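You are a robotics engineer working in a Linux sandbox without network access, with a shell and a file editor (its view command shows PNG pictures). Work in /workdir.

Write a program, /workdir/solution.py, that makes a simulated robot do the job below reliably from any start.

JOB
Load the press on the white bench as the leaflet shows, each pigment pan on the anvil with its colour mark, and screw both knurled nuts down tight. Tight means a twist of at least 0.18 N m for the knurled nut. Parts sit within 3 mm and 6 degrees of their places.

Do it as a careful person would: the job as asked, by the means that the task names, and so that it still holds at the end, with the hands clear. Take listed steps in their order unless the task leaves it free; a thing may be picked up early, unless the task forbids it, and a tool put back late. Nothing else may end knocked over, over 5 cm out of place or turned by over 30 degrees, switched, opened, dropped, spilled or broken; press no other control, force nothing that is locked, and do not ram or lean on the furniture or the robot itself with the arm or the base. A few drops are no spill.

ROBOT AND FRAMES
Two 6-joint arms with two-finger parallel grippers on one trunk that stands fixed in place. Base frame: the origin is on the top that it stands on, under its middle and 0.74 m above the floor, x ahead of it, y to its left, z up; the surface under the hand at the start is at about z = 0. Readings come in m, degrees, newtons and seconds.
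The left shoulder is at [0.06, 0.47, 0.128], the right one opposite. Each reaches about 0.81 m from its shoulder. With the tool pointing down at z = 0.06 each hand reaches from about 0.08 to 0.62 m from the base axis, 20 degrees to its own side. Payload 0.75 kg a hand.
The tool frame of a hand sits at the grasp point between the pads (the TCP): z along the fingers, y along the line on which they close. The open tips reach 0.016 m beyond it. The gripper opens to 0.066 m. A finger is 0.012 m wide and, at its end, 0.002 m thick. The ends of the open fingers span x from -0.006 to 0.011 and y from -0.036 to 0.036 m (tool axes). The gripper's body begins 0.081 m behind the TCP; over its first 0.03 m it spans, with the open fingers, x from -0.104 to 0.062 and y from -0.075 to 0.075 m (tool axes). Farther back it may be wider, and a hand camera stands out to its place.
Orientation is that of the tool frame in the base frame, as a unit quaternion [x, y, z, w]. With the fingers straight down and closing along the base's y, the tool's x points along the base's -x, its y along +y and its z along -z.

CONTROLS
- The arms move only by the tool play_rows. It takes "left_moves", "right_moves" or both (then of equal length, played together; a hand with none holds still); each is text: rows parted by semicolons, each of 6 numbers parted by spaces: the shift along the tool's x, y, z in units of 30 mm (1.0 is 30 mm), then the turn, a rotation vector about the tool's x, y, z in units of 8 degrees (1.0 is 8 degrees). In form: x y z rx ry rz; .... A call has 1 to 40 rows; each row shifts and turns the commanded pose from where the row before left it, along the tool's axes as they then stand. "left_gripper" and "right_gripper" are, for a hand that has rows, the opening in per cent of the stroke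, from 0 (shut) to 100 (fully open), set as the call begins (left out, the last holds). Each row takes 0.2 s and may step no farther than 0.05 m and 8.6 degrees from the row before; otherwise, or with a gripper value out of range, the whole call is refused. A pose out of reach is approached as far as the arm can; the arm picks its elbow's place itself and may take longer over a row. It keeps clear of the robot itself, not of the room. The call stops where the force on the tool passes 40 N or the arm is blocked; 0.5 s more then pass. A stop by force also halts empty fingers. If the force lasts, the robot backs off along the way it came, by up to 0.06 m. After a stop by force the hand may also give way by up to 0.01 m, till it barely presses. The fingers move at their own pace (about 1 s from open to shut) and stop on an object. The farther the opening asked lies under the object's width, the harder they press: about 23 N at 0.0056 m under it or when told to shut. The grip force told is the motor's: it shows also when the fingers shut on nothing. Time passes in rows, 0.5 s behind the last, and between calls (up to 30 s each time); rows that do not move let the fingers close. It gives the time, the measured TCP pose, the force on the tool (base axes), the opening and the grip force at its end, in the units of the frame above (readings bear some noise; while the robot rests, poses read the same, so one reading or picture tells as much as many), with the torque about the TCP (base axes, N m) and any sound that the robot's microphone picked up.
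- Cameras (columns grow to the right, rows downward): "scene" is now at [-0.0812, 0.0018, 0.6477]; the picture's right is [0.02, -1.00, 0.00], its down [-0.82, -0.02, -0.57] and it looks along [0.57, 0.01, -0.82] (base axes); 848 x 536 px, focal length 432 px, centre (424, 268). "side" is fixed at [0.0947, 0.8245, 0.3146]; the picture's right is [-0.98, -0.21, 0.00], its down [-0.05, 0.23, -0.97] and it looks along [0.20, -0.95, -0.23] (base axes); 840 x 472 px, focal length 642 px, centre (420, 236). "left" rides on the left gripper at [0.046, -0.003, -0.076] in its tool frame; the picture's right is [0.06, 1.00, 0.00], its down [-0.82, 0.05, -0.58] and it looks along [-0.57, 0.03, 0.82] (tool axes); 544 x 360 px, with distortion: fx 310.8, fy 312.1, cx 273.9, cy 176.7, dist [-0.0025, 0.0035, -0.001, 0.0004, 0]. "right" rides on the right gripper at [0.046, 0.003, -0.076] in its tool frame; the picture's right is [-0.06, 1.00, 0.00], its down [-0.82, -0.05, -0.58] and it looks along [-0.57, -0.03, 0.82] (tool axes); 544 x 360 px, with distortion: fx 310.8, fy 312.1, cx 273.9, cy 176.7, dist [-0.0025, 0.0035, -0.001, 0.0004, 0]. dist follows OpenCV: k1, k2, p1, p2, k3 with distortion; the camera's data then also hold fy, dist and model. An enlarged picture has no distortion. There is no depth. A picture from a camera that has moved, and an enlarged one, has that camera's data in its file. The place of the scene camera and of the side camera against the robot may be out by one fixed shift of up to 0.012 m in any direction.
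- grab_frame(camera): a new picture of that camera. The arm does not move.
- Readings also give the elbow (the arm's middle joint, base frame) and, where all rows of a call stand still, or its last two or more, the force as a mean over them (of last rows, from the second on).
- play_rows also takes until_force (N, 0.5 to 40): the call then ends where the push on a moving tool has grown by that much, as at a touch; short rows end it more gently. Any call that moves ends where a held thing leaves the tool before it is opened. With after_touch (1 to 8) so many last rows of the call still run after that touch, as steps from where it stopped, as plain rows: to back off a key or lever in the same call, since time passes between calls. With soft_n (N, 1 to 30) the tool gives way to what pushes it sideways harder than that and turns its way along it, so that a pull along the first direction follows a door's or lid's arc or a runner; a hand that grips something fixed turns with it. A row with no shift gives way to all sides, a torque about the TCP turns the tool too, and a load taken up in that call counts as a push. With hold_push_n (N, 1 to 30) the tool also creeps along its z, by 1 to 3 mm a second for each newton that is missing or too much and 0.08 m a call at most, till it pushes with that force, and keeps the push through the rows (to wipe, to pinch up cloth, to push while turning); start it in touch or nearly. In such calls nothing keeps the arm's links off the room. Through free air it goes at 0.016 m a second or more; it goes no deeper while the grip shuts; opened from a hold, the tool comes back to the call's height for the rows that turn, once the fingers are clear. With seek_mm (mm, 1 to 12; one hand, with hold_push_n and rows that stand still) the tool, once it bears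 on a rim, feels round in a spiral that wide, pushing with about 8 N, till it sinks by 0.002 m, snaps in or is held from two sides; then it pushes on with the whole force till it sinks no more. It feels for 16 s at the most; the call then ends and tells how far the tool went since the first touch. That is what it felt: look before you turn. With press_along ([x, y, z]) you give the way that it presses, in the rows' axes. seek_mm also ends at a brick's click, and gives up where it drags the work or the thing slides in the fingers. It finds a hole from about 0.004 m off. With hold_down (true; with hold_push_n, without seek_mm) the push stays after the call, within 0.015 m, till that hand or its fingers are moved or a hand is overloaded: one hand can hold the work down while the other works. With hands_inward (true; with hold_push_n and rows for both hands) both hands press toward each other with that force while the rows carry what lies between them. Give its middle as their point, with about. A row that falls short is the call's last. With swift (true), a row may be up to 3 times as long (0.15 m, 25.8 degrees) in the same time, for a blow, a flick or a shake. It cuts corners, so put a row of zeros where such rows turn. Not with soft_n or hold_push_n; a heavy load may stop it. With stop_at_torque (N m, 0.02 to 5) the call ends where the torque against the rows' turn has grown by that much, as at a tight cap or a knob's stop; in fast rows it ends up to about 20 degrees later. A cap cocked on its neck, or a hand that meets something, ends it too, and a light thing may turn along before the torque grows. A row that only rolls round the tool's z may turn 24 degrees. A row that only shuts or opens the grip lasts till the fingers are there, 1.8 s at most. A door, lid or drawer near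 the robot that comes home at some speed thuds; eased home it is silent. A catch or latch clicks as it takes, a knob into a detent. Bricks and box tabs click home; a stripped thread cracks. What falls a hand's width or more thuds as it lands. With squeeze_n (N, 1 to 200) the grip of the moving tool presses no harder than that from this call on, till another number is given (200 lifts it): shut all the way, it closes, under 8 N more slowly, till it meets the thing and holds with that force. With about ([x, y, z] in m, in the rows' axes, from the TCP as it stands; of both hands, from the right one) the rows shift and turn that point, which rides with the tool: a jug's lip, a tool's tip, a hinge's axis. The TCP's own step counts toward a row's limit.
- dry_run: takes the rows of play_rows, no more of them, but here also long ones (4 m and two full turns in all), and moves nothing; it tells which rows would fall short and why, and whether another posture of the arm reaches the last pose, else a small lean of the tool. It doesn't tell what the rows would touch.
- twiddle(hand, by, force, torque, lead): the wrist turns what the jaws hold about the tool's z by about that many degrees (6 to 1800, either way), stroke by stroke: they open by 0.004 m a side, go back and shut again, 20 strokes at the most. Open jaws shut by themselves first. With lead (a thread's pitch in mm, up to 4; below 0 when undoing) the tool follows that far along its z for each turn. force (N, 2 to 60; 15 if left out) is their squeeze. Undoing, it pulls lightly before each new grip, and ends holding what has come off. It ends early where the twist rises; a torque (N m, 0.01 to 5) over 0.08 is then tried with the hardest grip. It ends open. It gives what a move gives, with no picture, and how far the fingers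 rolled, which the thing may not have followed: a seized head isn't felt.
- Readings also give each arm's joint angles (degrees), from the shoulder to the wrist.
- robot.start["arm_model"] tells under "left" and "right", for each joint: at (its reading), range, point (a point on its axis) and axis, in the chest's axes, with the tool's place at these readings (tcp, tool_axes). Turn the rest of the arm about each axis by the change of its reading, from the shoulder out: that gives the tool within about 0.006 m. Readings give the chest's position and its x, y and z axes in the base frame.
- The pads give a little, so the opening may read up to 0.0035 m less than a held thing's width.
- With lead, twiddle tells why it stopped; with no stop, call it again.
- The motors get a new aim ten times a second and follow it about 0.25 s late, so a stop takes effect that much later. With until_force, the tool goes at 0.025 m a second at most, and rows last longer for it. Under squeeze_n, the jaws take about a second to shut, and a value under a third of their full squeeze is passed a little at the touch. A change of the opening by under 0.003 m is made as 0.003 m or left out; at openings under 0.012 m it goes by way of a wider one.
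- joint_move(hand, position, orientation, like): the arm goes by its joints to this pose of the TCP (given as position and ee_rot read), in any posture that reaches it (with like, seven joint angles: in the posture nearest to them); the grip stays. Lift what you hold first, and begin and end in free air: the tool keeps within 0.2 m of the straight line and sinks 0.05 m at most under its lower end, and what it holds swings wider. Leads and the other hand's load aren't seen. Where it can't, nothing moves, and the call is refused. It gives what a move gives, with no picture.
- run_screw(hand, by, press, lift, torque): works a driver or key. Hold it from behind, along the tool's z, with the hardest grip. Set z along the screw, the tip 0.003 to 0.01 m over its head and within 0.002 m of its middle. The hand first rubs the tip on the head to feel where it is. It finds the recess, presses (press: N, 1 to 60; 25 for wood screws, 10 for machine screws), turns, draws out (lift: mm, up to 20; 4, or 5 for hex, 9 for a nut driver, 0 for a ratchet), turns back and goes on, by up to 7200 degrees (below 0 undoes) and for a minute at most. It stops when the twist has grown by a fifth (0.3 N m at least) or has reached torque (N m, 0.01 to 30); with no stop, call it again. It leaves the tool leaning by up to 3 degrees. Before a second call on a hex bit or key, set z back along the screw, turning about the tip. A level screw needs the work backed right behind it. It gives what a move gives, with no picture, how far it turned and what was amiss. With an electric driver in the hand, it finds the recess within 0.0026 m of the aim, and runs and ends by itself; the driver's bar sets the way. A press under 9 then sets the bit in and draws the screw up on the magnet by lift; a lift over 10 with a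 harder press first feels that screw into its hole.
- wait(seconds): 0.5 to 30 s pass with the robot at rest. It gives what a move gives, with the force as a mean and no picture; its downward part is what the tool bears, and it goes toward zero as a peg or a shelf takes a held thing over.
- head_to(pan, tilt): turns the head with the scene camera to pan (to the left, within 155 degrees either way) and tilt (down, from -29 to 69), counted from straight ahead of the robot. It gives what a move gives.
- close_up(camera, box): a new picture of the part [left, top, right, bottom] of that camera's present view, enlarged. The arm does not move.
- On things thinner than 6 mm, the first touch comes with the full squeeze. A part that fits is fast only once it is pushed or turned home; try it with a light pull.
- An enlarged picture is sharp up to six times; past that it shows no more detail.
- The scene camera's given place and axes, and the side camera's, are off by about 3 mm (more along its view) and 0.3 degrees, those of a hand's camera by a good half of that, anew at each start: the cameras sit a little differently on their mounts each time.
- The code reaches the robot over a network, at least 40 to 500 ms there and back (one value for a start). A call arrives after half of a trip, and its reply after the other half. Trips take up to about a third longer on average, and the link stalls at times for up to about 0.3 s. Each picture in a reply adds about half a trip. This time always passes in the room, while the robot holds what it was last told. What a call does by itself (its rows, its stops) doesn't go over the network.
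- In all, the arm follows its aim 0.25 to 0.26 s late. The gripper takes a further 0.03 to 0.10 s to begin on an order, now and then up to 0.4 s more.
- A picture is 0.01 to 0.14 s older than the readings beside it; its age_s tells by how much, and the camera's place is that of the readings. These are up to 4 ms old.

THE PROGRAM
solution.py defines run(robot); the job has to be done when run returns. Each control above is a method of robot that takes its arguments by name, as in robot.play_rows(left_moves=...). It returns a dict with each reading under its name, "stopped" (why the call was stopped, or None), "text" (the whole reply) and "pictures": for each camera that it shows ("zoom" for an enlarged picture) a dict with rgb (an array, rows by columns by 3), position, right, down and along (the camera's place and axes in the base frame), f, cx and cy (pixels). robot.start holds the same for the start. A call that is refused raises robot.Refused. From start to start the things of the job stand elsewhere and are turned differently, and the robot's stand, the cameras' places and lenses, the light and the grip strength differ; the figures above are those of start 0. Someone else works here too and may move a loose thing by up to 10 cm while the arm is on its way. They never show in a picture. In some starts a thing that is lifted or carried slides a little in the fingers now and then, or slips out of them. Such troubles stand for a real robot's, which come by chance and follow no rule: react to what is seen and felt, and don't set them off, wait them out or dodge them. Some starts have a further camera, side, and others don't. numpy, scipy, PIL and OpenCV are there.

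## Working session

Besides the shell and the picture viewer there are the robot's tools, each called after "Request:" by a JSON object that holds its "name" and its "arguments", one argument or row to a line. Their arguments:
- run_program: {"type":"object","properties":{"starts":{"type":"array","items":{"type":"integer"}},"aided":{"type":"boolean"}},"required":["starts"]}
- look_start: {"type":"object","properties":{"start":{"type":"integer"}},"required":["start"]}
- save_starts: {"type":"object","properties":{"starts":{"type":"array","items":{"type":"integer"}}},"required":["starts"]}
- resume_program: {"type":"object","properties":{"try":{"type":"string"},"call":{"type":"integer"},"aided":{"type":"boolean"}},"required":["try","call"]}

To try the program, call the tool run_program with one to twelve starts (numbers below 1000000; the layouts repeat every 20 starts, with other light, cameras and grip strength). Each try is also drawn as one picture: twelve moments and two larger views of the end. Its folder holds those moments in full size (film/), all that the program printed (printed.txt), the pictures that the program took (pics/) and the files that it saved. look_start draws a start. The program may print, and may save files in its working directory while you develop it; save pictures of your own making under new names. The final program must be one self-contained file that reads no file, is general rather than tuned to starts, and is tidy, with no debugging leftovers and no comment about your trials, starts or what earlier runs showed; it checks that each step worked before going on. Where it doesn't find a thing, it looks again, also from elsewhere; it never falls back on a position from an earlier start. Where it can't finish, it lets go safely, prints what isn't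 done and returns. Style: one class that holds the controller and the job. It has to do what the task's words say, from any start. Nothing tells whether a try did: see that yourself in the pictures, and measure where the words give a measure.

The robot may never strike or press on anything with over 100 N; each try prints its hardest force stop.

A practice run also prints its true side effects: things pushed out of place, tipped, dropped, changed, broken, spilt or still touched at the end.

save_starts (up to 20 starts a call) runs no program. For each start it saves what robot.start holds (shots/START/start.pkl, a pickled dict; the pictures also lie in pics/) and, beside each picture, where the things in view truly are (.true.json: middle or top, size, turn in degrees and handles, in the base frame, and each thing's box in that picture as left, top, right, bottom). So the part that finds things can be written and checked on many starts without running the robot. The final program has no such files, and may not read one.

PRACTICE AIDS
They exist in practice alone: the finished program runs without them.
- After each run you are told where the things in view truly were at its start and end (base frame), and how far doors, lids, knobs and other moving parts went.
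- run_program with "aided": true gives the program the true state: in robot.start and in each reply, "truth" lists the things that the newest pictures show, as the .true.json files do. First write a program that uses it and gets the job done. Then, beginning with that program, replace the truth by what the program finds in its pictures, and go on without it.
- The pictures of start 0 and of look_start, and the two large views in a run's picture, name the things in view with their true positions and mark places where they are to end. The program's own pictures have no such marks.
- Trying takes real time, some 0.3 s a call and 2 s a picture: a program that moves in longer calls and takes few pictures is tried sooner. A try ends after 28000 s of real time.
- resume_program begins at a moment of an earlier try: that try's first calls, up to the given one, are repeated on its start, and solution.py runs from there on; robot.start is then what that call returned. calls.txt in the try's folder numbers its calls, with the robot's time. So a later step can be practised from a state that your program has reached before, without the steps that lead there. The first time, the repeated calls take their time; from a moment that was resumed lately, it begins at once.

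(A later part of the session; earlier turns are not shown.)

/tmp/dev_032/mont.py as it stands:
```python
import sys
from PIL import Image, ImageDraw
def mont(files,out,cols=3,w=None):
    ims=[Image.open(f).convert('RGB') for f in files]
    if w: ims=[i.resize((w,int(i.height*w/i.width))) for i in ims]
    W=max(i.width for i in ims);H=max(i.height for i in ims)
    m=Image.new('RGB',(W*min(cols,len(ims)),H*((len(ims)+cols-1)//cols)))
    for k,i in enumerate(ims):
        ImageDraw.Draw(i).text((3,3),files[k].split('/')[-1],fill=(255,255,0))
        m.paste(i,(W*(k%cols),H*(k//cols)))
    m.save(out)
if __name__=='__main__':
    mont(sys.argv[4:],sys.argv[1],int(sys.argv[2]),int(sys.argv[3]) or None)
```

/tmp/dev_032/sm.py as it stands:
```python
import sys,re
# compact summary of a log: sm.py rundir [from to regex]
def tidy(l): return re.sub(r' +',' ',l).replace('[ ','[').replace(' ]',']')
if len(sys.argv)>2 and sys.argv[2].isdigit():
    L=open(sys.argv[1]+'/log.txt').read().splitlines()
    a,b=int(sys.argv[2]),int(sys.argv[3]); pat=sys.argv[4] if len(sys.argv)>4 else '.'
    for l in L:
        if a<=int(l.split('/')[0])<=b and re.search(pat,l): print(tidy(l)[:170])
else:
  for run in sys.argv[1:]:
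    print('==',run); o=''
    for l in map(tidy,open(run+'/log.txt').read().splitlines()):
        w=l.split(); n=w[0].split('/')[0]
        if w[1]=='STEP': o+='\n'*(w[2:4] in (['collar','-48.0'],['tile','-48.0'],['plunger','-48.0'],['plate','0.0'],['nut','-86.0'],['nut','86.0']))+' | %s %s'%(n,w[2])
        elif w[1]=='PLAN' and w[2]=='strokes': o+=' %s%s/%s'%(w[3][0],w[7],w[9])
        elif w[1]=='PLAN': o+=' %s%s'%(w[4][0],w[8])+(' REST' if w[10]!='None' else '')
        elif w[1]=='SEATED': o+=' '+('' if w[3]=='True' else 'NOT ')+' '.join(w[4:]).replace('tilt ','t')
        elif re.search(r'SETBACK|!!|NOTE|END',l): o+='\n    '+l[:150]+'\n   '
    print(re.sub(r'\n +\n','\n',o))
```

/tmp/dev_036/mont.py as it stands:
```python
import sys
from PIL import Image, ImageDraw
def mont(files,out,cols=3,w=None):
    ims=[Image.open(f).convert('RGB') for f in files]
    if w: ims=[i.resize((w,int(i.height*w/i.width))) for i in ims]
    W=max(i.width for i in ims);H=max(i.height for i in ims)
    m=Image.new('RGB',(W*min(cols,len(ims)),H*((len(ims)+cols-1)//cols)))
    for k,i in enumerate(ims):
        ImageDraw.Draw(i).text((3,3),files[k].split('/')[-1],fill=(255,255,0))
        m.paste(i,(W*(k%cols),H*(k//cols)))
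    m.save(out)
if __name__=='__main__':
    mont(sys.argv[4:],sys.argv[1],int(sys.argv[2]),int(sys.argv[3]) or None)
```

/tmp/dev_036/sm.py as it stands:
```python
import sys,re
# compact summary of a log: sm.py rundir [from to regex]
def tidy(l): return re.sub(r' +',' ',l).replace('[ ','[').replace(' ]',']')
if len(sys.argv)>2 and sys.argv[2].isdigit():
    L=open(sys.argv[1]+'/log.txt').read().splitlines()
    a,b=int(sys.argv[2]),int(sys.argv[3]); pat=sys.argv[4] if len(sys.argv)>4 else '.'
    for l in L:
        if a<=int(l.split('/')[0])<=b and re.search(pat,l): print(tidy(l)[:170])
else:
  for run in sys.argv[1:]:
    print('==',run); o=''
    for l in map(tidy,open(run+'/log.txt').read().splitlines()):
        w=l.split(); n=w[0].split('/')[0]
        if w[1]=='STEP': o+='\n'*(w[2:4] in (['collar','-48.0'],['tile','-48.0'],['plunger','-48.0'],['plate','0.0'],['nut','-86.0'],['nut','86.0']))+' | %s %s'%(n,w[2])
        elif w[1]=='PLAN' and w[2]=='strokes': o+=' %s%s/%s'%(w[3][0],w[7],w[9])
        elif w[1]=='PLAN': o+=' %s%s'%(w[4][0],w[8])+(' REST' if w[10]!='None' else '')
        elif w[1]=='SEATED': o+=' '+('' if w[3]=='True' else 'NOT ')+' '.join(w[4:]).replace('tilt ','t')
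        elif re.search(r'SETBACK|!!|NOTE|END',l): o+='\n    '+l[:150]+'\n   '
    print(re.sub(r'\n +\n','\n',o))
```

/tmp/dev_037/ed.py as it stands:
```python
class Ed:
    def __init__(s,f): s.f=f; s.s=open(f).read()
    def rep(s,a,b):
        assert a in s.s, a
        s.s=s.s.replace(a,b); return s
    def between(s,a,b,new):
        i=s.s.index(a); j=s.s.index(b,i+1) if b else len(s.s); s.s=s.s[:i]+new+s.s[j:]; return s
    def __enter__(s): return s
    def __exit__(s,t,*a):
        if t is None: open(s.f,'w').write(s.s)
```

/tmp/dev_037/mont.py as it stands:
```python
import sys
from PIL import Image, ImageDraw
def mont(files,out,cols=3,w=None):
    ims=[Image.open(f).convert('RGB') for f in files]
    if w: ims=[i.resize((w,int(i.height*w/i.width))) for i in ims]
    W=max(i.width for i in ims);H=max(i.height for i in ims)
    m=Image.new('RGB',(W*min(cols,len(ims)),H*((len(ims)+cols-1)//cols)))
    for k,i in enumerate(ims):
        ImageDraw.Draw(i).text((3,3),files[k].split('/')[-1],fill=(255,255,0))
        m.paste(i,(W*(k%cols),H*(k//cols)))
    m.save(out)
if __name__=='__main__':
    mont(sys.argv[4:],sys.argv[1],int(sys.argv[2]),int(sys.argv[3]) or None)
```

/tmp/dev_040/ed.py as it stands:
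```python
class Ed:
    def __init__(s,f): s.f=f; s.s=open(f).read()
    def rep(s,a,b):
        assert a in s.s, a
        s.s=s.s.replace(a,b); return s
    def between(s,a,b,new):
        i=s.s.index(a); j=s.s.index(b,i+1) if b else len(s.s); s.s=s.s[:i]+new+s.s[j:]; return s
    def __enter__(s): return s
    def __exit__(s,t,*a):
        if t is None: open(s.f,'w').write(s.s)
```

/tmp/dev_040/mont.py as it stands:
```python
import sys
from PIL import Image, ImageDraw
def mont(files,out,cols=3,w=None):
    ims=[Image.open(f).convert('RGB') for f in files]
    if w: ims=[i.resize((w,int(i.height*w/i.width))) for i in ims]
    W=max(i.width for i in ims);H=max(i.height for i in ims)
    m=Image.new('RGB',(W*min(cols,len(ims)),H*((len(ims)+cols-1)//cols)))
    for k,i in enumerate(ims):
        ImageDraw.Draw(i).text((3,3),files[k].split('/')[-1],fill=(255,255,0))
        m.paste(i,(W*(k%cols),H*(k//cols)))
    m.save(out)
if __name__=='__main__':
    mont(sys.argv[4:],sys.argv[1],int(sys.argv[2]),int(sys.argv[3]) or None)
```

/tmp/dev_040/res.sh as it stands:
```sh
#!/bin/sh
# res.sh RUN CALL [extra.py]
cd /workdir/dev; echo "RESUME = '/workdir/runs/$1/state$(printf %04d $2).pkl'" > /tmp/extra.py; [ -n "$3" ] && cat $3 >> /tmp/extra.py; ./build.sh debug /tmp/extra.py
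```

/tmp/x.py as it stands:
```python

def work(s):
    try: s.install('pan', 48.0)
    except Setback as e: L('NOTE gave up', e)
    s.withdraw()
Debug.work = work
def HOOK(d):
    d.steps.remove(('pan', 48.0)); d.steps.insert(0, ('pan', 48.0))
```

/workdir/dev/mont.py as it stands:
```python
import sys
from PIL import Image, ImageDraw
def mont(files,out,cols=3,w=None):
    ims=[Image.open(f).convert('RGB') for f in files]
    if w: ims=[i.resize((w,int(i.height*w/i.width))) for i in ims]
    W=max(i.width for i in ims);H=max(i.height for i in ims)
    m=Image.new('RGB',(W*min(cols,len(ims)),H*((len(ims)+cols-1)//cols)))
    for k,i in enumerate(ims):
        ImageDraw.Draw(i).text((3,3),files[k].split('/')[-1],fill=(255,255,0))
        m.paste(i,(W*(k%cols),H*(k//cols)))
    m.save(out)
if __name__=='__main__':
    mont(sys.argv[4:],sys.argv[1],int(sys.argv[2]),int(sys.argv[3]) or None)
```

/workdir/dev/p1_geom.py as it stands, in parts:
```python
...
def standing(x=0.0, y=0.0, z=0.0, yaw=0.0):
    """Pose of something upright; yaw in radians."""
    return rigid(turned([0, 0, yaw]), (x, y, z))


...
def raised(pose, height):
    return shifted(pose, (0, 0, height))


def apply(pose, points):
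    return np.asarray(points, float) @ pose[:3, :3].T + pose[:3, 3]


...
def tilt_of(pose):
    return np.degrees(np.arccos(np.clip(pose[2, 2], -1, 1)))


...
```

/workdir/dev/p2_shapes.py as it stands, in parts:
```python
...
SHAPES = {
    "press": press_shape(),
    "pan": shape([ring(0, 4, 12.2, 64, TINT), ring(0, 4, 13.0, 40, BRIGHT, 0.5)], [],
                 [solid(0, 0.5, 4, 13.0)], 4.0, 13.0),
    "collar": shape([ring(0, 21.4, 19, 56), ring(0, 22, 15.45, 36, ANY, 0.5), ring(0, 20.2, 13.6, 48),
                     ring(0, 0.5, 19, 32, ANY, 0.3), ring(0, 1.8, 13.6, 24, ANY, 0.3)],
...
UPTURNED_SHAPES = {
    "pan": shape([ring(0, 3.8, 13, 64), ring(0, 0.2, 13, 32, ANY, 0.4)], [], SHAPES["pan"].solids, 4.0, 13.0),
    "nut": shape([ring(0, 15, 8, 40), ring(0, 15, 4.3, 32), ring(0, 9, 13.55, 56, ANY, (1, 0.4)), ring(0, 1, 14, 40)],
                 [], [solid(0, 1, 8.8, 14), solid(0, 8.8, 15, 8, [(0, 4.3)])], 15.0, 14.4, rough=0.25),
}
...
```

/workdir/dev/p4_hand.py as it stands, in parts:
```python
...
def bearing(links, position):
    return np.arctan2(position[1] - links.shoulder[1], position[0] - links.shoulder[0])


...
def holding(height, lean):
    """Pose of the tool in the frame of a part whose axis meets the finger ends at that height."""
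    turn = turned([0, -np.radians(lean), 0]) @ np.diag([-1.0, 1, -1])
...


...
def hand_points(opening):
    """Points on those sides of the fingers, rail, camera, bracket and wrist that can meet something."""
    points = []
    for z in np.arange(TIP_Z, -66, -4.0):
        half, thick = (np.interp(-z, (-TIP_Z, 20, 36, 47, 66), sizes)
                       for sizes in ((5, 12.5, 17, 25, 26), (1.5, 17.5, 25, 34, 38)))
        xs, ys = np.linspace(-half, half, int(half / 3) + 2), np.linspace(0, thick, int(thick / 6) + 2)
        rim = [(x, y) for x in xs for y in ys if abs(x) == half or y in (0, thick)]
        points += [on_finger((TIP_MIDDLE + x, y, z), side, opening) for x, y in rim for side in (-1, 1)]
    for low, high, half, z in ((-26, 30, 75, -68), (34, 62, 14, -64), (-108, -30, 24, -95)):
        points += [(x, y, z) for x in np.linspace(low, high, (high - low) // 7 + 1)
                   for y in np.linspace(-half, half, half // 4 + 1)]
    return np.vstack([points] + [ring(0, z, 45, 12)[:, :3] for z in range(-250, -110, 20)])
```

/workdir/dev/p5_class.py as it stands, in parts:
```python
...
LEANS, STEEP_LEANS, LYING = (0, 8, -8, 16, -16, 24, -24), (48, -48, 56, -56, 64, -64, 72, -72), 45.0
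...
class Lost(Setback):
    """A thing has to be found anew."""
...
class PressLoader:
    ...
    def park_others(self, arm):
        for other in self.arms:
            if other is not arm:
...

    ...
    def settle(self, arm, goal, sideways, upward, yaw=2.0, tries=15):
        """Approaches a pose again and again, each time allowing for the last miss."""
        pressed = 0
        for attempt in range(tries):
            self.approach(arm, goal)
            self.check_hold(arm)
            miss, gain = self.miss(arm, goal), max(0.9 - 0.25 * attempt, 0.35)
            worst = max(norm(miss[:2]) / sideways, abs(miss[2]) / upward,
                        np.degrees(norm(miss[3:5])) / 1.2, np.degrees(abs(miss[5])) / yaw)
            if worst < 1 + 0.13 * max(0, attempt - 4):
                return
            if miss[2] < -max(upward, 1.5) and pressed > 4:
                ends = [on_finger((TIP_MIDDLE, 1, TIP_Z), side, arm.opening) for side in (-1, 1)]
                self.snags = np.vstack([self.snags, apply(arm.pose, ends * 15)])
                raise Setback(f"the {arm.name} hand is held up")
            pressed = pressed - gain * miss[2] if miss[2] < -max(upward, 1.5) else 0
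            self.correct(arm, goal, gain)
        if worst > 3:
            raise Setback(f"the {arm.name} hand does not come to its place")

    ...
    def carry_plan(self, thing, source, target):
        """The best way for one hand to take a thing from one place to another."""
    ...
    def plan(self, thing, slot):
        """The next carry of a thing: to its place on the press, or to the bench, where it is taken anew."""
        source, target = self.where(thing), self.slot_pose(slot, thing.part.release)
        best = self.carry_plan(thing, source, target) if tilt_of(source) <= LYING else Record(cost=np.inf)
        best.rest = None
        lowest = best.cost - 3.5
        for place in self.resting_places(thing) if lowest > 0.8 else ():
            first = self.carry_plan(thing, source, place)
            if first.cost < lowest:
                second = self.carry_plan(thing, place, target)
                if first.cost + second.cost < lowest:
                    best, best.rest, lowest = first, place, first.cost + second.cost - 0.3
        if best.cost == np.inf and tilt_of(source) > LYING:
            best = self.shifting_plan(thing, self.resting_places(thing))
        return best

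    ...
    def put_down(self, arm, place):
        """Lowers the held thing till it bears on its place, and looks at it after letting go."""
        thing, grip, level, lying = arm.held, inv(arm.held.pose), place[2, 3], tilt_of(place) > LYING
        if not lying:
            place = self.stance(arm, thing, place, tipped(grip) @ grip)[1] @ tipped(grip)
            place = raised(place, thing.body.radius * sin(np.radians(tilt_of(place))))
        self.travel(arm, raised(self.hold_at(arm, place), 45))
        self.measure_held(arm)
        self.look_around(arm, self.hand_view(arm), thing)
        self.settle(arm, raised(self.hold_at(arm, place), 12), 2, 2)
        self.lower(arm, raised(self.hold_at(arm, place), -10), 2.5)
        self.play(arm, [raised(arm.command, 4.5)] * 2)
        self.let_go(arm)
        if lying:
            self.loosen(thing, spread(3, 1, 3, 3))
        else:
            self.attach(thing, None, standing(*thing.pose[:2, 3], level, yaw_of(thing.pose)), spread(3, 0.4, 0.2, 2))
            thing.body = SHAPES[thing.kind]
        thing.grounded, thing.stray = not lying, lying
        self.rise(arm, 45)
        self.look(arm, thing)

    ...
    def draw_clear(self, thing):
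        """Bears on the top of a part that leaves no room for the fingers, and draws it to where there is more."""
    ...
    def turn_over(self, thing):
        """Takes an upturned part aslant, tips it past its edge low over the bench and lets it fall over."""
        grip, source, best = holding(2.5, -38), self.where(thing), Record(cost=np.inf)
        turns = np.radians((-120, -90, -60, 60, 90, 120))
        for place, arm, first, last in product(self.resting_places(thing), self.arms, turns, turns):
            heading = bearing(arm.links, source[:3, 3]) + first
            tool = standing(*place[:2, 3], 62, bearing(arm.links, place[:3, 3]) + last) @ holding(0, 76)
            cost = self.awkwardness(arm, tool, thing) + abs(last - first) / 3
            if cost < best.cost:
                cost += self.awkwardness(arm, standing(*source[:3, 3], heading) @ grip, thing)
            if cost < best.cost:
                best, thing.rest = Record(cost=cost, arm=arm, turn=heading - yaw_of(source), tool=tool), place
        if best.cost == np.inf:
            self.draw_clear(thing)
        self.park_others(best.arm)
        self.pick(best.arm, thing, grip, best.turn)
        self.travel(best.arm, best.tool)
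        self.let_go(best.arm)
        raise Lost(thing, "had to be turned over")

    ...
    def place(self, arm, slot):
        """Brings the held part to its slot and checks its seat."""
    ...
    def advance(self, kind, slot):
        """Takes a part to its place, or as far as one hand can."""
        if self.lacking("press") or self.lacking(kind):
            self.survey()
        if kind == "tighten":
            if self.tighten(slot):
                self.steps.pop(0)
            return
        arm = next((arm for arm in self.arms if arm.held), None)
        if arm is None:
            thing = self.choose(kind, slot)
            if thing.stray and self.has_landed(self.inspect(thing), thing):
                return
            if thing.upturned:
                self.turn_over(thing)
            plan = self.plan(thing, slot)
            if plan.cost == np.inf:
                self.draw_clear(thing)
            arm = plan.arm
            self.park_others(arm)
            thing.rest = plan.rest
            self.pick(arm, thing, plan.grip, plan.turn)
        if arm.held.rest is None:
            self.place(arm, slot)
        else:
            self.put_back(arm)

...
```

Request:
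{"name": "resume_program", "arguments": {
  "try": "runs/050_start41",
  "call": 84
}}

```text
start 41: the program ran to its end; ended at 713 s after 208 calls; force stops 0; side effects: none; picture: runs/053_start41/film.png
truly, at the start (base frame, m): three pan press middle [0.287, -0.091, 0.046], turned -18.0 degrees; pan of loose green pigment middle [0.208, 0.081, 0.015], turned -82.0 degrees; die collar middle [0.269, 0.234, 0.015], turned -82.0 degrees; pressing tile middle [0.348, 0.244, 0.014], turned -82.0 degrees; brass plunger middle [0.208, -0.362, 0.021], turned -85.0 degrees; pan of loose purple pigment middle [0.19, 0.223, 0.015], turned -82.0 degrees; die collar middle [0.278, 0.162, 0.015], turned -82.0 degrees; pressing tile middle [0.358, 0.173, 0.014], turned -82.0 degrees; brass plunger middle [0.213, -0.421, 0.021], turned -85.0 degrees; pan of loose orange pigment middle [0.199, 0.152, 0.015], turned -82.0 degrees; die collar middle [0.288, 0.091, 0.015], turned -82.0 degrees; pressing tile middle [0.367, 0.102, 0.014], turned -82.0 degrees; brass plunger middle [0.218, -0.481, 0.021], turned -85.0 degrees; guide plate middle [0.33, -0.411, 0.022], turned -85.0 degrees; pressure bar middle [0.397, -0.405, 0.018], turned -85.0 degrees; knurled nut middle [0.262, -0.377, 0.012], turned -85.0 degrees
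truly, at the end (base frame, m): three pan press middle [0.287, -0.091, 0.046], turned -18.0 degrees; pan of loose green pigment middle [0.241, -0.076, 0.024], turned 4.0 degrees; die collar middle [0.27, 0.234, 0.015], turned -81.0 degrees; pressing tile middle [0.349, 0.246, 0.014], turned -81.0 degrees; brass plunger middle [0.208, -0.362, 0.021], turned -85.0 degrees; pan of loose purple pigment middle [0.191, 0.222, 0.015], turned -81.0 degrees; die collar middle [0.281, 0.163, 0.015], turned -81.0 degrees; pressing tile middle [0.36, 0.175, 0.014], turned -82.0 degrees; brass plunger middle [0.213, -0.421, 0.021], turned -85.0 degrees; pan of loose orange pigment middle [0.144, -0.01, 0.002], turned 47.0 degrees; die collar middle [0.292, 0.092, 0.015], turned -81.0 degrees; pressing tile middle [0.37, 0.104, 0.014], turned -81.0 degrees; brass plunger middle [0.218, -0.481, 0.021], turned -85.0 degrees; guide plate middle [0.33, -0.411, 0.022], turned -85.0 degrees; pressure bar middle [0.397, -0.405, 0.018], turned -85.0 degrees; knurled nut middle [0.262, -0.377, 0.012], turned -85.0 degrees
```

```bash
cd /workdir/dev; grep "NOTE\|SETB\|SEATED\|PLAN\|SURV" ../runs/053_start41/log.txt | cut -c1-200; tail -5 ../runs/053_start41/printed.txt
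```

```text
84/0 SURVEY
96/253 NOTE found [('nut', [100, 50, 0], 1), ('pan', [145, 15, 13], 0)]
101/268 NOTE lies pan [147.  19.  -3.] tilt 0 on press [-166.   57.] True UPTURNED
108/287 SETBACK the left hand is held up
113/296 NOTE lies pan [147.  19.  -3.] tilt 0 on press [-166.   57.] True UPTURNED
120/314 SETBACK the left hand is held up
125/322 NOTE lies pan [147.  19.  -2.] tilt 0 on press [-166.   57.] True UPTURNED
134/346 SETBACK the left hand is held up
139/354 NOTE lies pan [147.  19.  -2.] tilt 0 on press [-166.   57.] True UPTURNED
149/379 SETBACK the left hand is held up
154/388 NOTE lies pan [147.  19.  -2.] tilt 0 on press [-166.   57.] True UPTURNED
163/411 SETBACK the left hand is held up
168/419 NOTE lies pan [147.  19.  -1.] tilt 0 on press [-166.   57.] True UPTURNED
177/442 SETBACK the left hand is held up
182/450 NOTE lies pan [147.  19.  -1.] tilt 0 on press [-166.   57.] True UPTURNED
193/478 SETBACK the left hand is held up
198/486 NOTE lies pan [147.  19.  -1.] tilt 0 on press [-166.   57.] True UPTURNED
208/512 SETBACK the left hand is held up
213/520 NOTE lies pan [147.  19.  -1.] tilt 0 on press [-166.   57.] True UPTURNED
223/545 SETBACK the left hand is held up
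228/554 NOTE lies pan [147.  19.  -1.] tilt 0 on press [-166.   57.] True UPTURNED
238/579 SETBACK the left hand is held up
243/587 NOTE lies pan [147.  19.  -1.] tilt 0 on press [-166.   57.] True UPTURNED
261/632 SETBACK the left hand is held up
266/640 NOTE lies pan [147.  19.  -1.] tilt 0 on press [-166.   57.] True UPTURNED
289/701 SETBACK the pan had to be turned over
290/703 NOTE gave up the pan had to be turned over
```

```bash
cd /workdir/dev; python3 sm.py ../runs/053_start41 101 108 "ap|pick|see pan|mv" | cut -c1-170; python3 sm.py ../runs/053_start41 266 289 "ap|pick|set_grip|pl " | cut -c1-170 | tail -20; R=../runs/053_start41; ls $R/o01[0-3]*.jpg $R/o02[67]*.jpg | xargs -n1 basename | tr '\n' ' '
```

```text
101/268 see pan ok 0.72/70/8z [-0.1 -0.2 -0.9 -1.4 -2.8 -0.] sd [3.6 3.7 4.2 0.5 0.5 1.1]
101/268 pick 0.18297229014469799
102/277 mv 29 z51.1 miss [0.3 -0.6 -0.1 -0.1 0.5 0.3] bias [0. 0. 0. 0. 0. 0.] F [2.4 -1.5 4.2] w36.9 post [69. 83. 59.]
103/277 see pan ok 0.82/70/3 [-2.2 -1.3 3.4 1.6 3.3 0.] sd [3.8 3.8 3. 1. 1. 1.6]
104/282 ap z19.2 miss [-0.1 -0.1 0.4 -0. 0.1 -0.2] bias [0. 0. 0. 0. 0. 0.] F [-1.7 4.8 5.3] w37.2 post [73. 77. 58.]
105/282 see pan ok 0.69/68/2z [1.2 0.7 2.9 -0.2 -0.4 0.2] sd [1.2 1. 2.2 1. 0.9 1.6]
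106/282 see pan ok 0.72/68/0z [0.1 -0. -0.9 0.1 -0.5 0.] sd [3.1 3.2 2. 0.7 0.7 1.2]
107/285 ap z14.4 miss [-2.5 1.2 -5.7 0.2 -0.2 -0.6] bias [0. 0. 0. 0. 0. 0.] F [3.6 -3.9 13.5] w37.6 post [72. 77. 58.]
108/287 ap z14.4 miss [-2. 1.7 -5.3 0.4 -0.2 -1.] bias [-2.3 0.9 -5.1 0.1 -0.2 -0.6] F [-2.9 9.1 18.1] w37.6 post [73. 76. 58.]
266/640 pick -0.0010586490705913332
269/653 ap z21.1 miss [1.7 -1.3 5.1 0.2 0.2 0.6] bias [0. 0. 0. 0. 0. 0.] F [3.8 -3.3 7.] w36.5 post [73. 76. 57.]
270/655 ap z21.1 miss [0.7 -0.3 3.1 -0.2 0.1 0.3] bias [1.5 -1.1 4.5 0.2 0.2 0.6] F [1.9 -1.1 3.9] w36.9 post [73. 77. 58.]
271/658 ap z21.1 miss [0.2 0.3 1.4 0.1 0.2 -0.1] bias [2. -1.2 6.5 0.1 0.2 0.8] F [1.3 -2.6 4.5] w36.9 post [73. 76. 58.]
274/660 ap z14.5 miss [-0.2 0.8 -1.4 0.2 -0.1 -0.4] bias [2. -1.2 6.5 0.1 0.2 0.8] F [-0.3 2.8 8.4] w36.9 post [73. 76. 57.]
275/663 ap z14.5 miss [-0.1 -0. -1.4 0. -0.1 -0.2] bias [1.8 -0.6 5.3 0.2 0.1 0.5] F [4. -1.6 9.5] w36.9 post [73. 76. 57.]
276/665 ap z14.5 miss [-2. -0.3 -2.4 0.1 0.1 0.] bias [1.7 -0.6 4.4 0.2 0.1 0.3] F [2. -0.4 10.2] w37.2 post [73. 76. 57.]
277/668 ap z14.5 miss [0.4 0.1 -1.5 0.2 0.1 0.1] bias [0.9 -0.7 3.5 0.3 0.1 0.4] F [0.3 4.8 11.3] w36.5 post [73. 76. 57.]
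278/670 ap z14.5 miss [-0.6 0.3 -1.7 -0.1 -0.7 -0.7] bias [1.1 -0.7 2.9 0.3 0.1 0.4] F [4.9 -3.5 12.8] w37.2 post [73. 76. 58.]
279/672 ap z14.5 miss [-0.1 -0. -1.5 0.1 -0.2 -0.1] bias [0.8 -0.6 2.4 0.3 -0.1 0.2] F [4.6 -1.2 12.8] w36.5 post [73. 76. 57.]
280/675 ap z14.5 miss [0.2 0.1 -1.5 0.2 -0.1 0.1] bias [0.8 -0.7 1.9 0.3 -0.1 0.1] F [3.2 1.4 14.8] w36.9 post [73. 76. 57.]
281/677 ap z14.5 miss [-1.9 1.2 -2.1 0. -0.1 -0.5] bias [0.9 -0.6 1.4 0.4 -0.2 0.2] F [6.6 -6.1 16.1] w37.6 post [73. 76. 58.]
282/679 ap z14.5 miss [-0.1 0.3 -1.4 0.1 -0.1 -0.3] bias [0.2 -0.2 0.6 0.4 -0.2 -0.] F [5.1 -2.2 14.7] w36.9 post [73. 76. 57.]
283/682 ap z14.5 miss [-1.5 0.4 -2. -0. -0.1 -0.3] bias [0.2 -0.1 0.1 0.4 -0.2 -0.1] F [5. -4. 17.7] w38.0 post [73. 76. 57.]
284/684 ap z14.5 miss [1. -0.3 -0.8 0.5 -0.1 0.5] bias [-0.4 -0. -0.5 0.4 -0.2 -0.2] F [6.1 -3.3 16.3] w36.1 post [73. 76. 56.]
284/684 set_grip 0
285/686 pl [156.6 20.8 15.7] F [3. -3.7 14.6] w24.3
288/700 set_grip 37.0
289/701 pl [137.2 -13.7 63.3] F [-0.6 0.7 0.7] w37.6
o0100.jpg o0101.jpg o0103.jpg o0105.jpg o0106.jpg o0111.jpg o0112.jpg o0113.jpg o0115.jpg o0117.jpg o0118.jpg o0123.jpg o0124.jpg o0125.jpg o0127.jpg o0130.jpg o0131.jpg o0137.jpg o0138.jpg o0139.jpg o0264.jpg o0265.jpg o0266.jpg o0268.jpg o0272.jpg o0273.jpg 
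```

```bash
cd /workdir/dev; R=../runs/053_start41; python3 mont.py /tmp/m.png 2 600 $R/o0100.jpg $R/o0103.jpg $R/o0106.jpg $R/o0268.jpg;  python3 sm.py $R 266 274 "see" | cut -c1-170
```

```text
266/640 see pan ok 0.70/70/5z [-0. 0. -0. -1.1 -1.9 0.] sd [3.1 3.1 4. 0.4 0.4 1.1]
268/649 see pan ok 0.82/70/1 [-0.5 0.2 -0. 1.3 2.2 -0.] sd [2.1 2.1 1.9 0.5 0.4 1.5]
268/649 see nut NO 0.80/13/111 [17.9 -9.1 26.6 4.2 11.5 0.7] sd [1. 1.3 2. 2.7 2.7 3.1]
272/658 see pan ok 0.71/68/1z [0.5 0.3 0.5 -0.1 -0.2 -0.] sd [0.6 0.3 1.5 0.4 0.4 1.6]
273/658 see pan ok 0.70/68/0z [-0. 0. -0.1 -0. -0.4 0.] sd [2.1 2.1 0.7 0.4 0.4 1.2]
```

View /tmp/m.png

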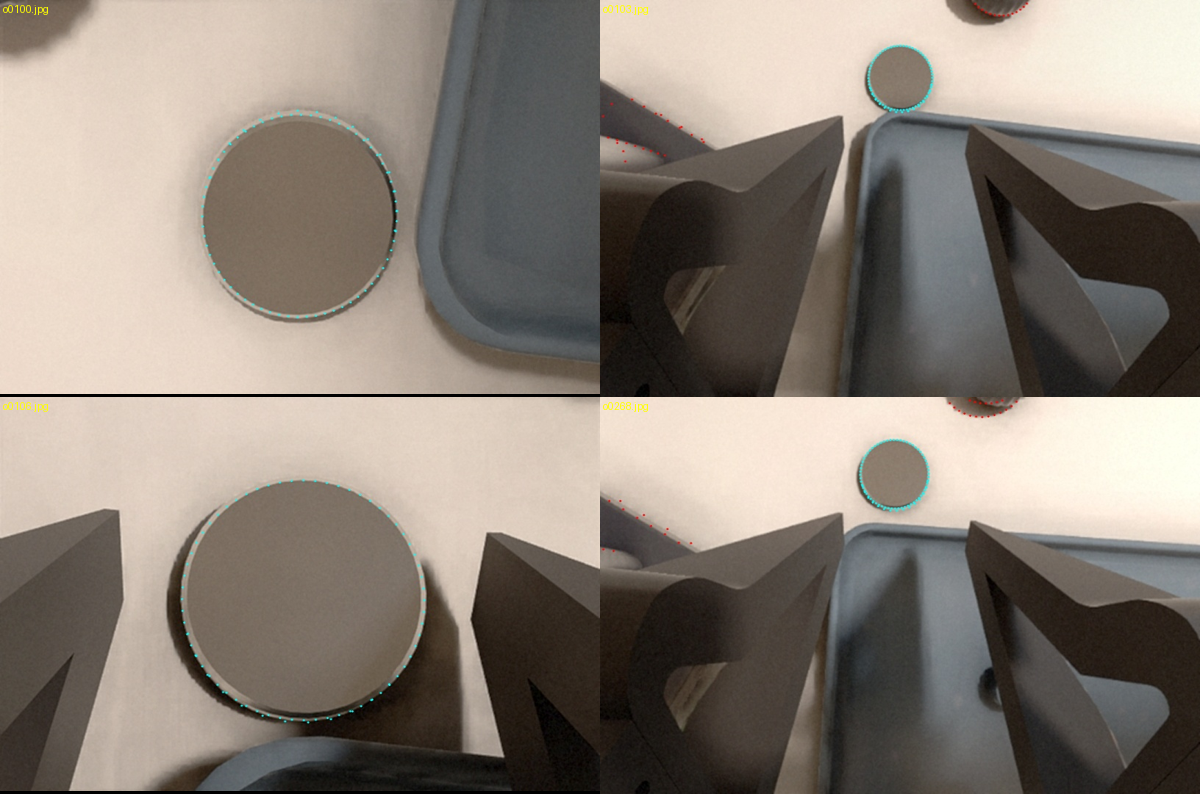

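```bash
cd /workdir/dev; python3 - <<'E'
from ed import Ed
with Ed('p5_class.py') as e:
    e.rep('''            if thing.upturned:
                self.turn_over(thing)
''', '''            if thing.upturned and not thing.stray:
                self.turn_over(thing)
''')
    e.rep('''        best = self.carry_plan(thing, source, target) if tilt_of(source) <= LYING else Record(cost=np.inf)
''', '''        upright = tilt_of(source) <= LYING and not thing.upturned
        best = self.carry_plan(thing, source, target) if upright else Record(cost=np.inf)
''')
    e.rep("            thing.body = SHAPES[thing.kind]\n", "            thing.body = (UPTURNED_SHAPES if thing.upturned else SHAPES)[thing.kind]\n")
    e.rep("holding(2.5, -38)", "holding(2.5, -34)")
    e.rep("standing(*place[:2, 3], 62, bearing(arm.links, place[:3, 3]) + last) @ holding(0, 76)", "standing(*place[:2, 3], 66, bearing(arm.links, place[:3, 3]) + last) @ holding(0, 80)")
    e.rep('''        if best.cost == np.inf:
            self.draw_clear(thing)
        self.park_others(best.arm)
''', '''        if best.cost == np.inf:
            raise Lost(thing, "cannot be turned over")
        self.park_others(best.arm)
''')
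E
sh res.sh 050_start41 84 /tmp/x.py
```

```text
(no output)
```

Request:
{"name": "resume_program", "arguments": {
  "try": "runs/050_start41",
  "call": 84
}}

```text
start 41: the program ran to its end; ended at 472 s after 101 calls; force stops 2, the hardest at 42 N; side effects: none; picture: runs/054_start41/film.png
truly, at the start (base frame, m): three pan press middle [0.287, -0.091, 0.046], turned -18.0 degrees; pan of loose green pigment middle [0.208, 0.081, 0.015], turned -82.0 degrees; die collar middle [0.269, 0.234, 0.015], turned -82.0 degrees; pressing tile middle [0.348, 0.244, 0.014], turned -82.0 degrees; brass plunger middle [0.208, -0.362, 0.021], turned -85.0 degrees; pan of loose purple pigment middle [0.19, 0.223, 0.015], turned -82.0 degrees; die collar middle [0.278, 0.162, 0.015], turned -82.0 degrees; pressing tile middle [0.358, 0.173, 0.014], turned -82.0 degrees; brass plunger middle [0.213, -0.421, 0.021], turned -85.0 degrees; pan of loose orange pigment middle [0.199, 0.152, 0.015], turned -82.0 degrees; die collar middle [0.288, 0.091, 0.015], turned -82.0 degrees; pressing tile middle [0.367, 0.102, 0.014], turned -82.0 degrees; brass plunger middle [0.218, -0.481, 0.021], turned -85.0 degrees; guide plate middle [0.33, -0.411, 0.022], turned -85.0 degrees; pressure bar middle [0.397, -0.405, 0.018], turned -85.0 degrees; knurled nut middle [0.262, -0.377, 0.012], turned -85.0 degrees
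truly, at the end (base frame, m): three pan press middle [0.287, -0.091, 0.046], turned -18.0 degrees; pan of loose green pigment middle [0.241, -0.075, 0.024], turned 3.0 degrees; die collar middle [0.269, 0.234, 0.015], turned -82.0 degrees; pressing tile middle [0.348, 0.244, 0.014], turned -82.0 degrees; brass plunger middle [0.208, -0.362, 0.021], turned -85.0 degrees; pan of loose purple pigment middle [0.19, 0.223, 0.015], turned -82.0 degrees; die collar middle [0.278, 0.162, 0.015], turned -82.0 degrees; pressing tile middle [0.358, 0.173, 0.014], turned -82.0 degrees; brass plunger middle [0.213, -0.421, 0.021], turned -85.0 degrees; pan of loose orange pigment middle [0.129, -0.031, 0.002], turned -47.0 degrees; die collar middle [0.288, 0.091, 0.015], turned -82.0 degrees; pressing tile middle [0.367, 0.102, 0.014], turned -82.0 degrees; brass plunger middle [0.218, -0.481, 0.021], turned -85.0 degrees; guide plate middle [0.33, -0.411, 0.022], turned -85.0 degrees; pressure bar middle [0.397, -0.405, 0.018], turned -85.0 degrees; knurled nut middle [0.262, -0.377, 0.012], turned -85.0 degrees
```

```bash
cd /workdir/dev; grep "NOTE\|SETB\|SEATED\|PLAN\|SURV" ../runs/054_start41/log.txt | cut -c1-200; tail -5 ../runs/054_start41/printed.txt
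```

```text
84/0 SURVEY
96/254 NOTE found [('nut', [100, 50, 0], 1), ('pan', [144, 15, 13], 0)]
101/270 NOTE lies pan [147.  19.  -3.] tilt 0 on press [-166.   57.] True UPTURNED
101/270 PLAN pan 48.0 left cost 0.6 lean 0 rest [130. -25.] 1.2s
133/339 SETBACK the right hand is held up
138/351 SETBACK the right hand is held up
143/364 SETBACK the right hand is held up
148/377 SETBACK the right hand is held up
153/389 SETBACK the right hand is held up
158/402 SETBACK the right hand is held up
163/414 SETBACK the right hand is held up
168/426 SETBACK the right hand is held up
173/439 SETBACK the right hand is held up
178/452 SETBACK the right hand is held up
183/464 SETBACK the right hand is held up
184/466 NOTE gave up the right hand is held up
```

```bash
cd /workdir/dev; R=../runs/054_start41; python3 sm.py $R 118 139 "ap|pick|see pan|mv|!!|pl " | cut -c1-190 | tail -32; grep '!!' $R/log.txt | cut -c1-200; F=$R/film; ls $F | tr '\n' ' '
```

```text
118/306 pl [130.7 -25.5 20.7] F [-0.5 10.3 2.1] w24.7
119/307 pl [129.8 -29. 19.8] F [0.8 -2. 2.6] w24.7
120/308 pl [129.9 -28.2 17.5] F [0.3 -1.3 2.5] w24.7
121/309 pl [131.2 -27.7 16.1] F [-0.4 1.2 5.3] w24.7
122/310 pl [131.2 -27.7 16.] F [-0.6 2.4 6.6] w24.7
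123/312 pl [131.2 -27.8 16.] F [0. -6.7 12.8] w24.7
124/313 pl [131.2 -27.9 16.] F [-2.6 7.5 12.7] w24.7
125/314 pl [131.2 -27.9 16.] F [-1.1 2.2 6.2] w24.7
126/316 pl [129. -29.6 16.4] F [0.7 -6.9 0.5] w36.5
127/318 mv 6 z61.4 miss [-1.1 -0.6 -3.1 0.3 0. -0.1] bias [0.7 -0.4 2.6 0. 0.4 0.] F [0. -0.2 -7.8] w36.5 post [62. 74. 34.]
128/318 see pan ok 0.82/70/9 [-0.7 -0.4 -2.1 2.3 -7.2 0.] sd [3.5 3.4 1.2 0.4 0.4 2.]
129/325 mv 28 z241.3 miss [-0.8 -0.4 -0.4 0.9 0.1 -0.1] bias [0. 0. 0. 0. 0. 0.] F [6.5 -3.1 3.3] w36.5 post [101. 94. -2.]
129/325 pick 0.6303937363049686
130/332 mv 27 z56.8 miss [-1.7 1.5 -0.1 0.5 0.5 -0.1] bias [0. 0. 0. 0. 0. 0.] F [1.2 2.6 4.6] w36.9 post [78. 76. -61.]
131/332 see pan ok 0.75/70/2 [3.4 1.3 -1.5 1. 1.9 -0.] sd [4. 4. 2.6 1. 1. 2.3]
132/336 ap z22.3 miss [-1.2 -0.4 -6.2 0.4 0.1 0.6] bias [0. 0. 0. 0. 0. 0.] F [2.8 2.5 15.4] w36.9 post [80. 71. -63.]
133/339 ap z22.3 miss [0.9 -2.6 -7. -0.5 0.2 0.4] bias [-1. -0.3 -5.6 0.4 0.1 0.5] F [1.3 2.6 22.5] w36.9 post [80. 70. -63.]
134/340 mv 4 z54.3 miss [4.2 0.7 6.1 0.1 0. -1.] bias [-1. -0.3 -5.6 0.4 0.1 0.5] F [-0.7 0. -8.9] w36.9 post [78. 74. -63.]
134/340 pick -0.0006052014802026273
135/345 mv 15 z56.8 miss [-0.4 2.1 3. 0.5 0.4 -0.3] bias [0. 0. 0. 0. 0. 0.] F [1.3 1.6 4.2] w36.9 post [76. 76. -63.]
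136/345 see pan ok 0.77/70/4 [-0.5 -0.4 -1.8 0.5 5.1 0.] sd [2. 2. 1.2 0.4 0.4 2.5]
137/349 ap z22.3 miss [1.3 -1.9 -6.9 0.2 0.2 0.5] bias [0. 0. 0. 0. 0. 0.] F [0.3 0.7 18.6] w36.9 post [80. 71. -64.]
138/351 ap z22.3 miss [0.6 -2.9 -6.9 -0.5 0.2 0.4] bias [1.2 -1.7 -6.3 0.2 0.1 0.4] F [0.2 2.8 25.8] w36.9 post [80. 70. -63.]
139/353 mv 4 z54.1 miss [0.5 3.6 9. 0. 0.2 -1.1] bias [1.2 -1.7 -6.3 0.2 0.1 0.4] F [-0.6 -0.2 -8.2] w36.9 post [78. 74. -62.]
139/353 pick -0.00022916568843189822
158/402 !! play_rows stopped in row 8 (right hand): the force on the tool passed its limit at 42 N (the readings are from after the stop); the commanded pose is now the measured one {}
183/464 !! play_rows stopped in row 8 (right hand): the force on the tool passed its limit at 41 N (the readings are from after the stop); the commanded pose is now the measured one {}
00_221s.png 01_229s.png 02_242s.png 03_264s.png 04_278s.png 05_312s.png 06_332s.png 07_370s.png 08_391s.png 09_412s.png 10_462s.png 11_472s.png 
```

```bash
cd /workdir/dev; R=../runs/054_start41; F=$R/film; python3 mont.py /tmp/m.png 2 640 $F/07_370s.png $F/09_412s.png $R/o0131.jpg $F/10_462s.png; ls $R/pics | grep side | head -3; ls $F/.. | head -3
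```

```text
calls.txt
film
film.png
```

View /tmp/m.png

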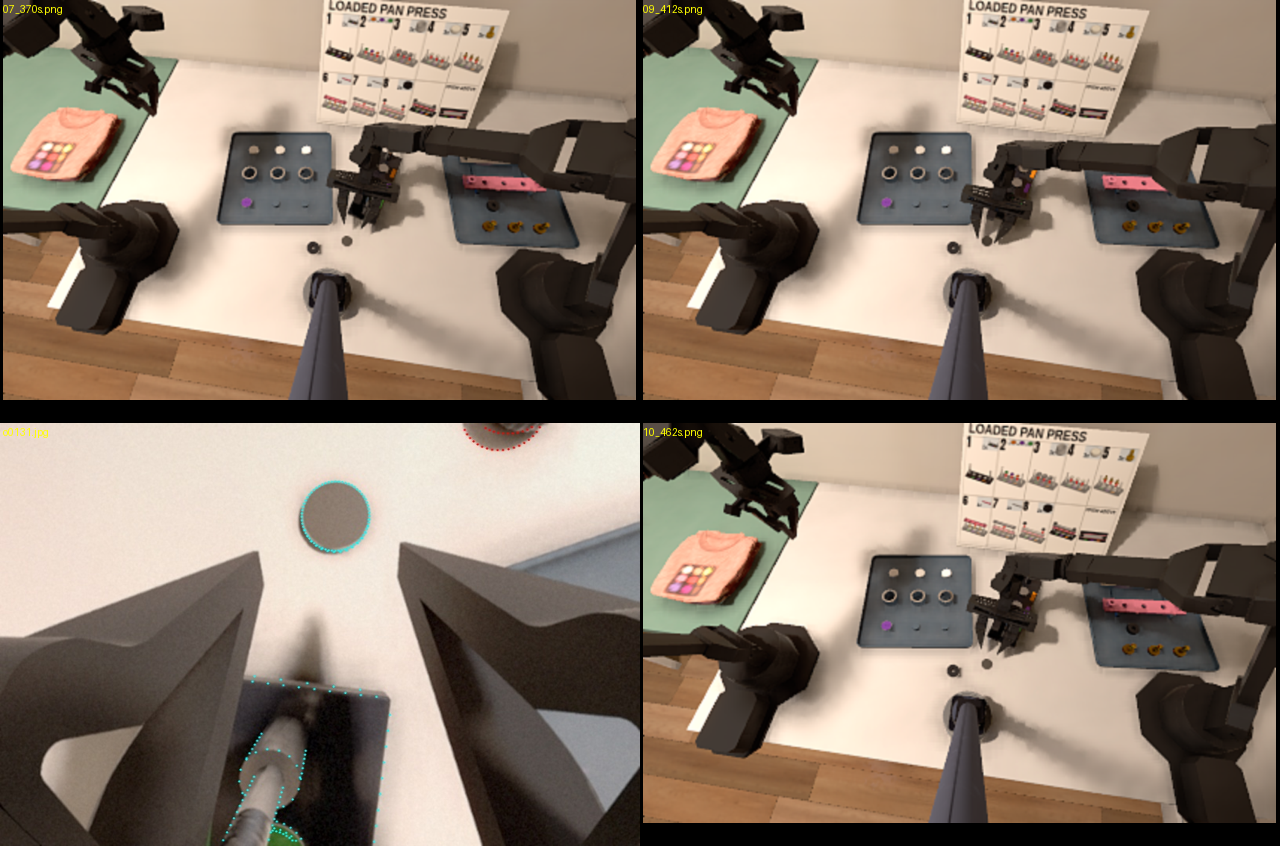

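```bash
cd /workdir/dev; python3 - <<'E'
from ed import Ed
with Ed('p4_hand.py') as e:
    e.rep("((-26, 30, 75, -68), (34, 62, 14, -64), (-108, -30, 24, -95))", "((-26, 30, 75, -68), (34, 62, 14, -64), (-34, 36, 40, -82), (-108, 36, 24, -95))")
with Ed('p5_class.py') as e:
    e.rep('''                self.snags = np.vstack([self.snags, apply(arm.pose, ends * 15)])
''', '''                self.snags = np.vstack([self.snags] + [apply(raised(arm.pose, -depth), ends) for depth in range(25)])
''')
E
awk 'length>120{print FILENAME": "FNR}' p[0-9]*.py; grep -n "state" ../runs/054_start41/log.txt | head -2; sh res.sh 050_start41 84 /tmp/x.py
```

```text
(no output)
```

Request:
{"name": "resume_program", "arguments": {
  "try": "runs/050_start41",
  "call": 84
}}

```text
start 41: the program crashed; ended at 318 s after 44 calls; force stops 0; side effects: none; picture: runs/055_start41/film.png
truly, at the start (base frame, m): three pan press middle [0.287, -0.091, 0.046], turned -18.0 degrees; pan of loose green pigment middle [0.208, 0.081, 0.015], turned -82.0 degrees; die collar middle [0.269, 0.234, 0.015], turned -82.0 degrees; pressing tile middle [0.348, 0.244, 0.014], turned -82.0 degrees; brass plunger middle [0.208, -0.362, 0.021], turned -85.0 degrees; pan of loose purple pigment middle [0.19, 0.223, 0.015], turned -82.0 degrees; die collar middle [0.278, 0.162, 0.015], turned -82.0 degrees; pressing tile middle [0.358, 0.173, 0.014], turned -82.0 degrees; brass plunger middle [0.213, -0.421, 0.021], turned -85.0 degrees; pan of loose orange pigment middle [0.199, 0.152, 0.015], turned -82.0 degrees; die collar middle [0.288, 0.091, 0.015], turned -82.0 degrees; pressing tile middle [0.367, 0.102, 0.014], turned -82.0 degrees; brass plunger middle [0.218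, -0.481, 0.021], turned -85.0 degrees; guide plate middle [0.33, -0.411, 0.022], turned -85.0 degrees; pressure bar middle [0.397, -0.405, 0.018], turned -85.0 degrees; knurled nut middle [0.262, -0.377, 0.012], turned -85.0 degrees
truly, at the end (base frame, m): three pan press middle [0.287, -0.091, 0.046], turned -18.0 degrees; pan of loose green pigment middle [0.241, -0.076, 0.024], turned 4.0 degrees; die collar middle [0.269, 0.234, 0.015], turned -82.0 degrees; pressing tile middle [0.348, 0.244, 0.014], turned -82.0 degrees; brass plunger middle [0.208, -0.362, 0.021], turned -85.0 degrees; pan of loose purple pigment middle [0.19, 0.223, 0.015], turned -82.0 degrees; die collar middle [0.278, 0.162, 0.015], turned -82.0 degrees; pressing tile middle [0.358, 0.173, 0.014], turned -82.0 degrees; brass plunger middle [0.213, -0.421, 0.021], turned -85.0 degrees; pan of loose orange pigment middle [0.128, -0.032, 0.002], turned -47.0 degrees; die collar middle [0.288, 0.091, 0.015], turned -82.0 degrees; pressing tile middle [0.367, 0.102, 0.014], turned -82.0 degrees; brass plunger middle [0.218, -0.481, 0.021], turned -85.0 degrees; guide plate middle [0.33, -0.411, 0.022], turned -85.0 degrees; pressure bar middle [0.397, -0.405, 0.018], turned -85.0 degrees; knurled nut middle [0.262, -0.377, 0.012], turned -85.0 degrees
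Traceback (most recent call last):
  File "solution.py", line 1947, in install
    self.advance(kind, slot)
    ~~~~~~~~~~~~^^^^^^^^^^^^
  File "solution.py", line 1915, in advance
    self.turn_over(thing)
    ~~~~~~~~~~~~~~^^^^^^^
  File "solution.py", line 1661, in turn_over
    raise Lost(thing, "cannot be turned over")
<run_path>.Lost: the pan cannot be turned over

During handling of the above exception, another exception occurred:

Traceback (most recent call last):
  File "solution.py", line 2104, in run
    d.work()
    ~~~~~~^^
  File "solution.py", line 2109, in work
    try: s.install('pan', 48.0)
         ~~~~~~~~~^^^^^^^^^^^^^
  File "solution.py", line 2066, in install
    return super().install(kind, slot)
           ~~~~~~~~~~~~~~~^^^^^^^^^^^^
  File "solution.py", line 1950, in install
    self.retreat(setback)
    ~~~~~~~~~~~~^^^^^^^^^
  File "solution.py", line 2054, in retreat
    L('SETBACK', setback); super().retreat(setback)
                           ~~~~~~~~~~~~~~~^^^^^^^^^
  File "solution.py", line 1937, in retreat
    self.refuted += [setback.thing.sighted] * setback.thing.stray
                    ~~~~~~~~~~~~~~~~~~~~~~~~^~~~~~~~~~~~~~~~~~~~~
TypeError: can't multiply sequence by non-int of type 'numpy.bool'
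```

```bash
cd /workdir/dev; grep "NOTE\|SETB\|SEATED\|PLAN\|SURV" ../runs/055_start41/log.txt | cut -c1-200; tail -5 ../runs/055_start41/printed.txt
```

```text
84/0 SURVEY
96/253 NOTE found [('nut', [100, 50, 0], 1), ('pan', [145, 15, 13], 0)]
101/268 NOTE lies pan [147.  19.  -3.] tilt 0 on press [-166.   57.] True UPTURNED
101/268 PLAN pan 48.0 left cost 0.4 lean 0 rest [130. -25.] 0.9s
127/315 SETBACK the pan cannot be turned over
                           ~~~~~~~~~~~~~~~^^^^^^^^^
  File "solution.py", line 1937, in retreat
    self.refuted += [setback.thing.sighted] * setback.thing.stray
                    ~~~~~~~~~~~~~~~~~~~~~~~~^~~~~~~~~~~~~~~~~~~~~
TypeError: can't multiply sequence by non-int of type 'numpy.bool'
```

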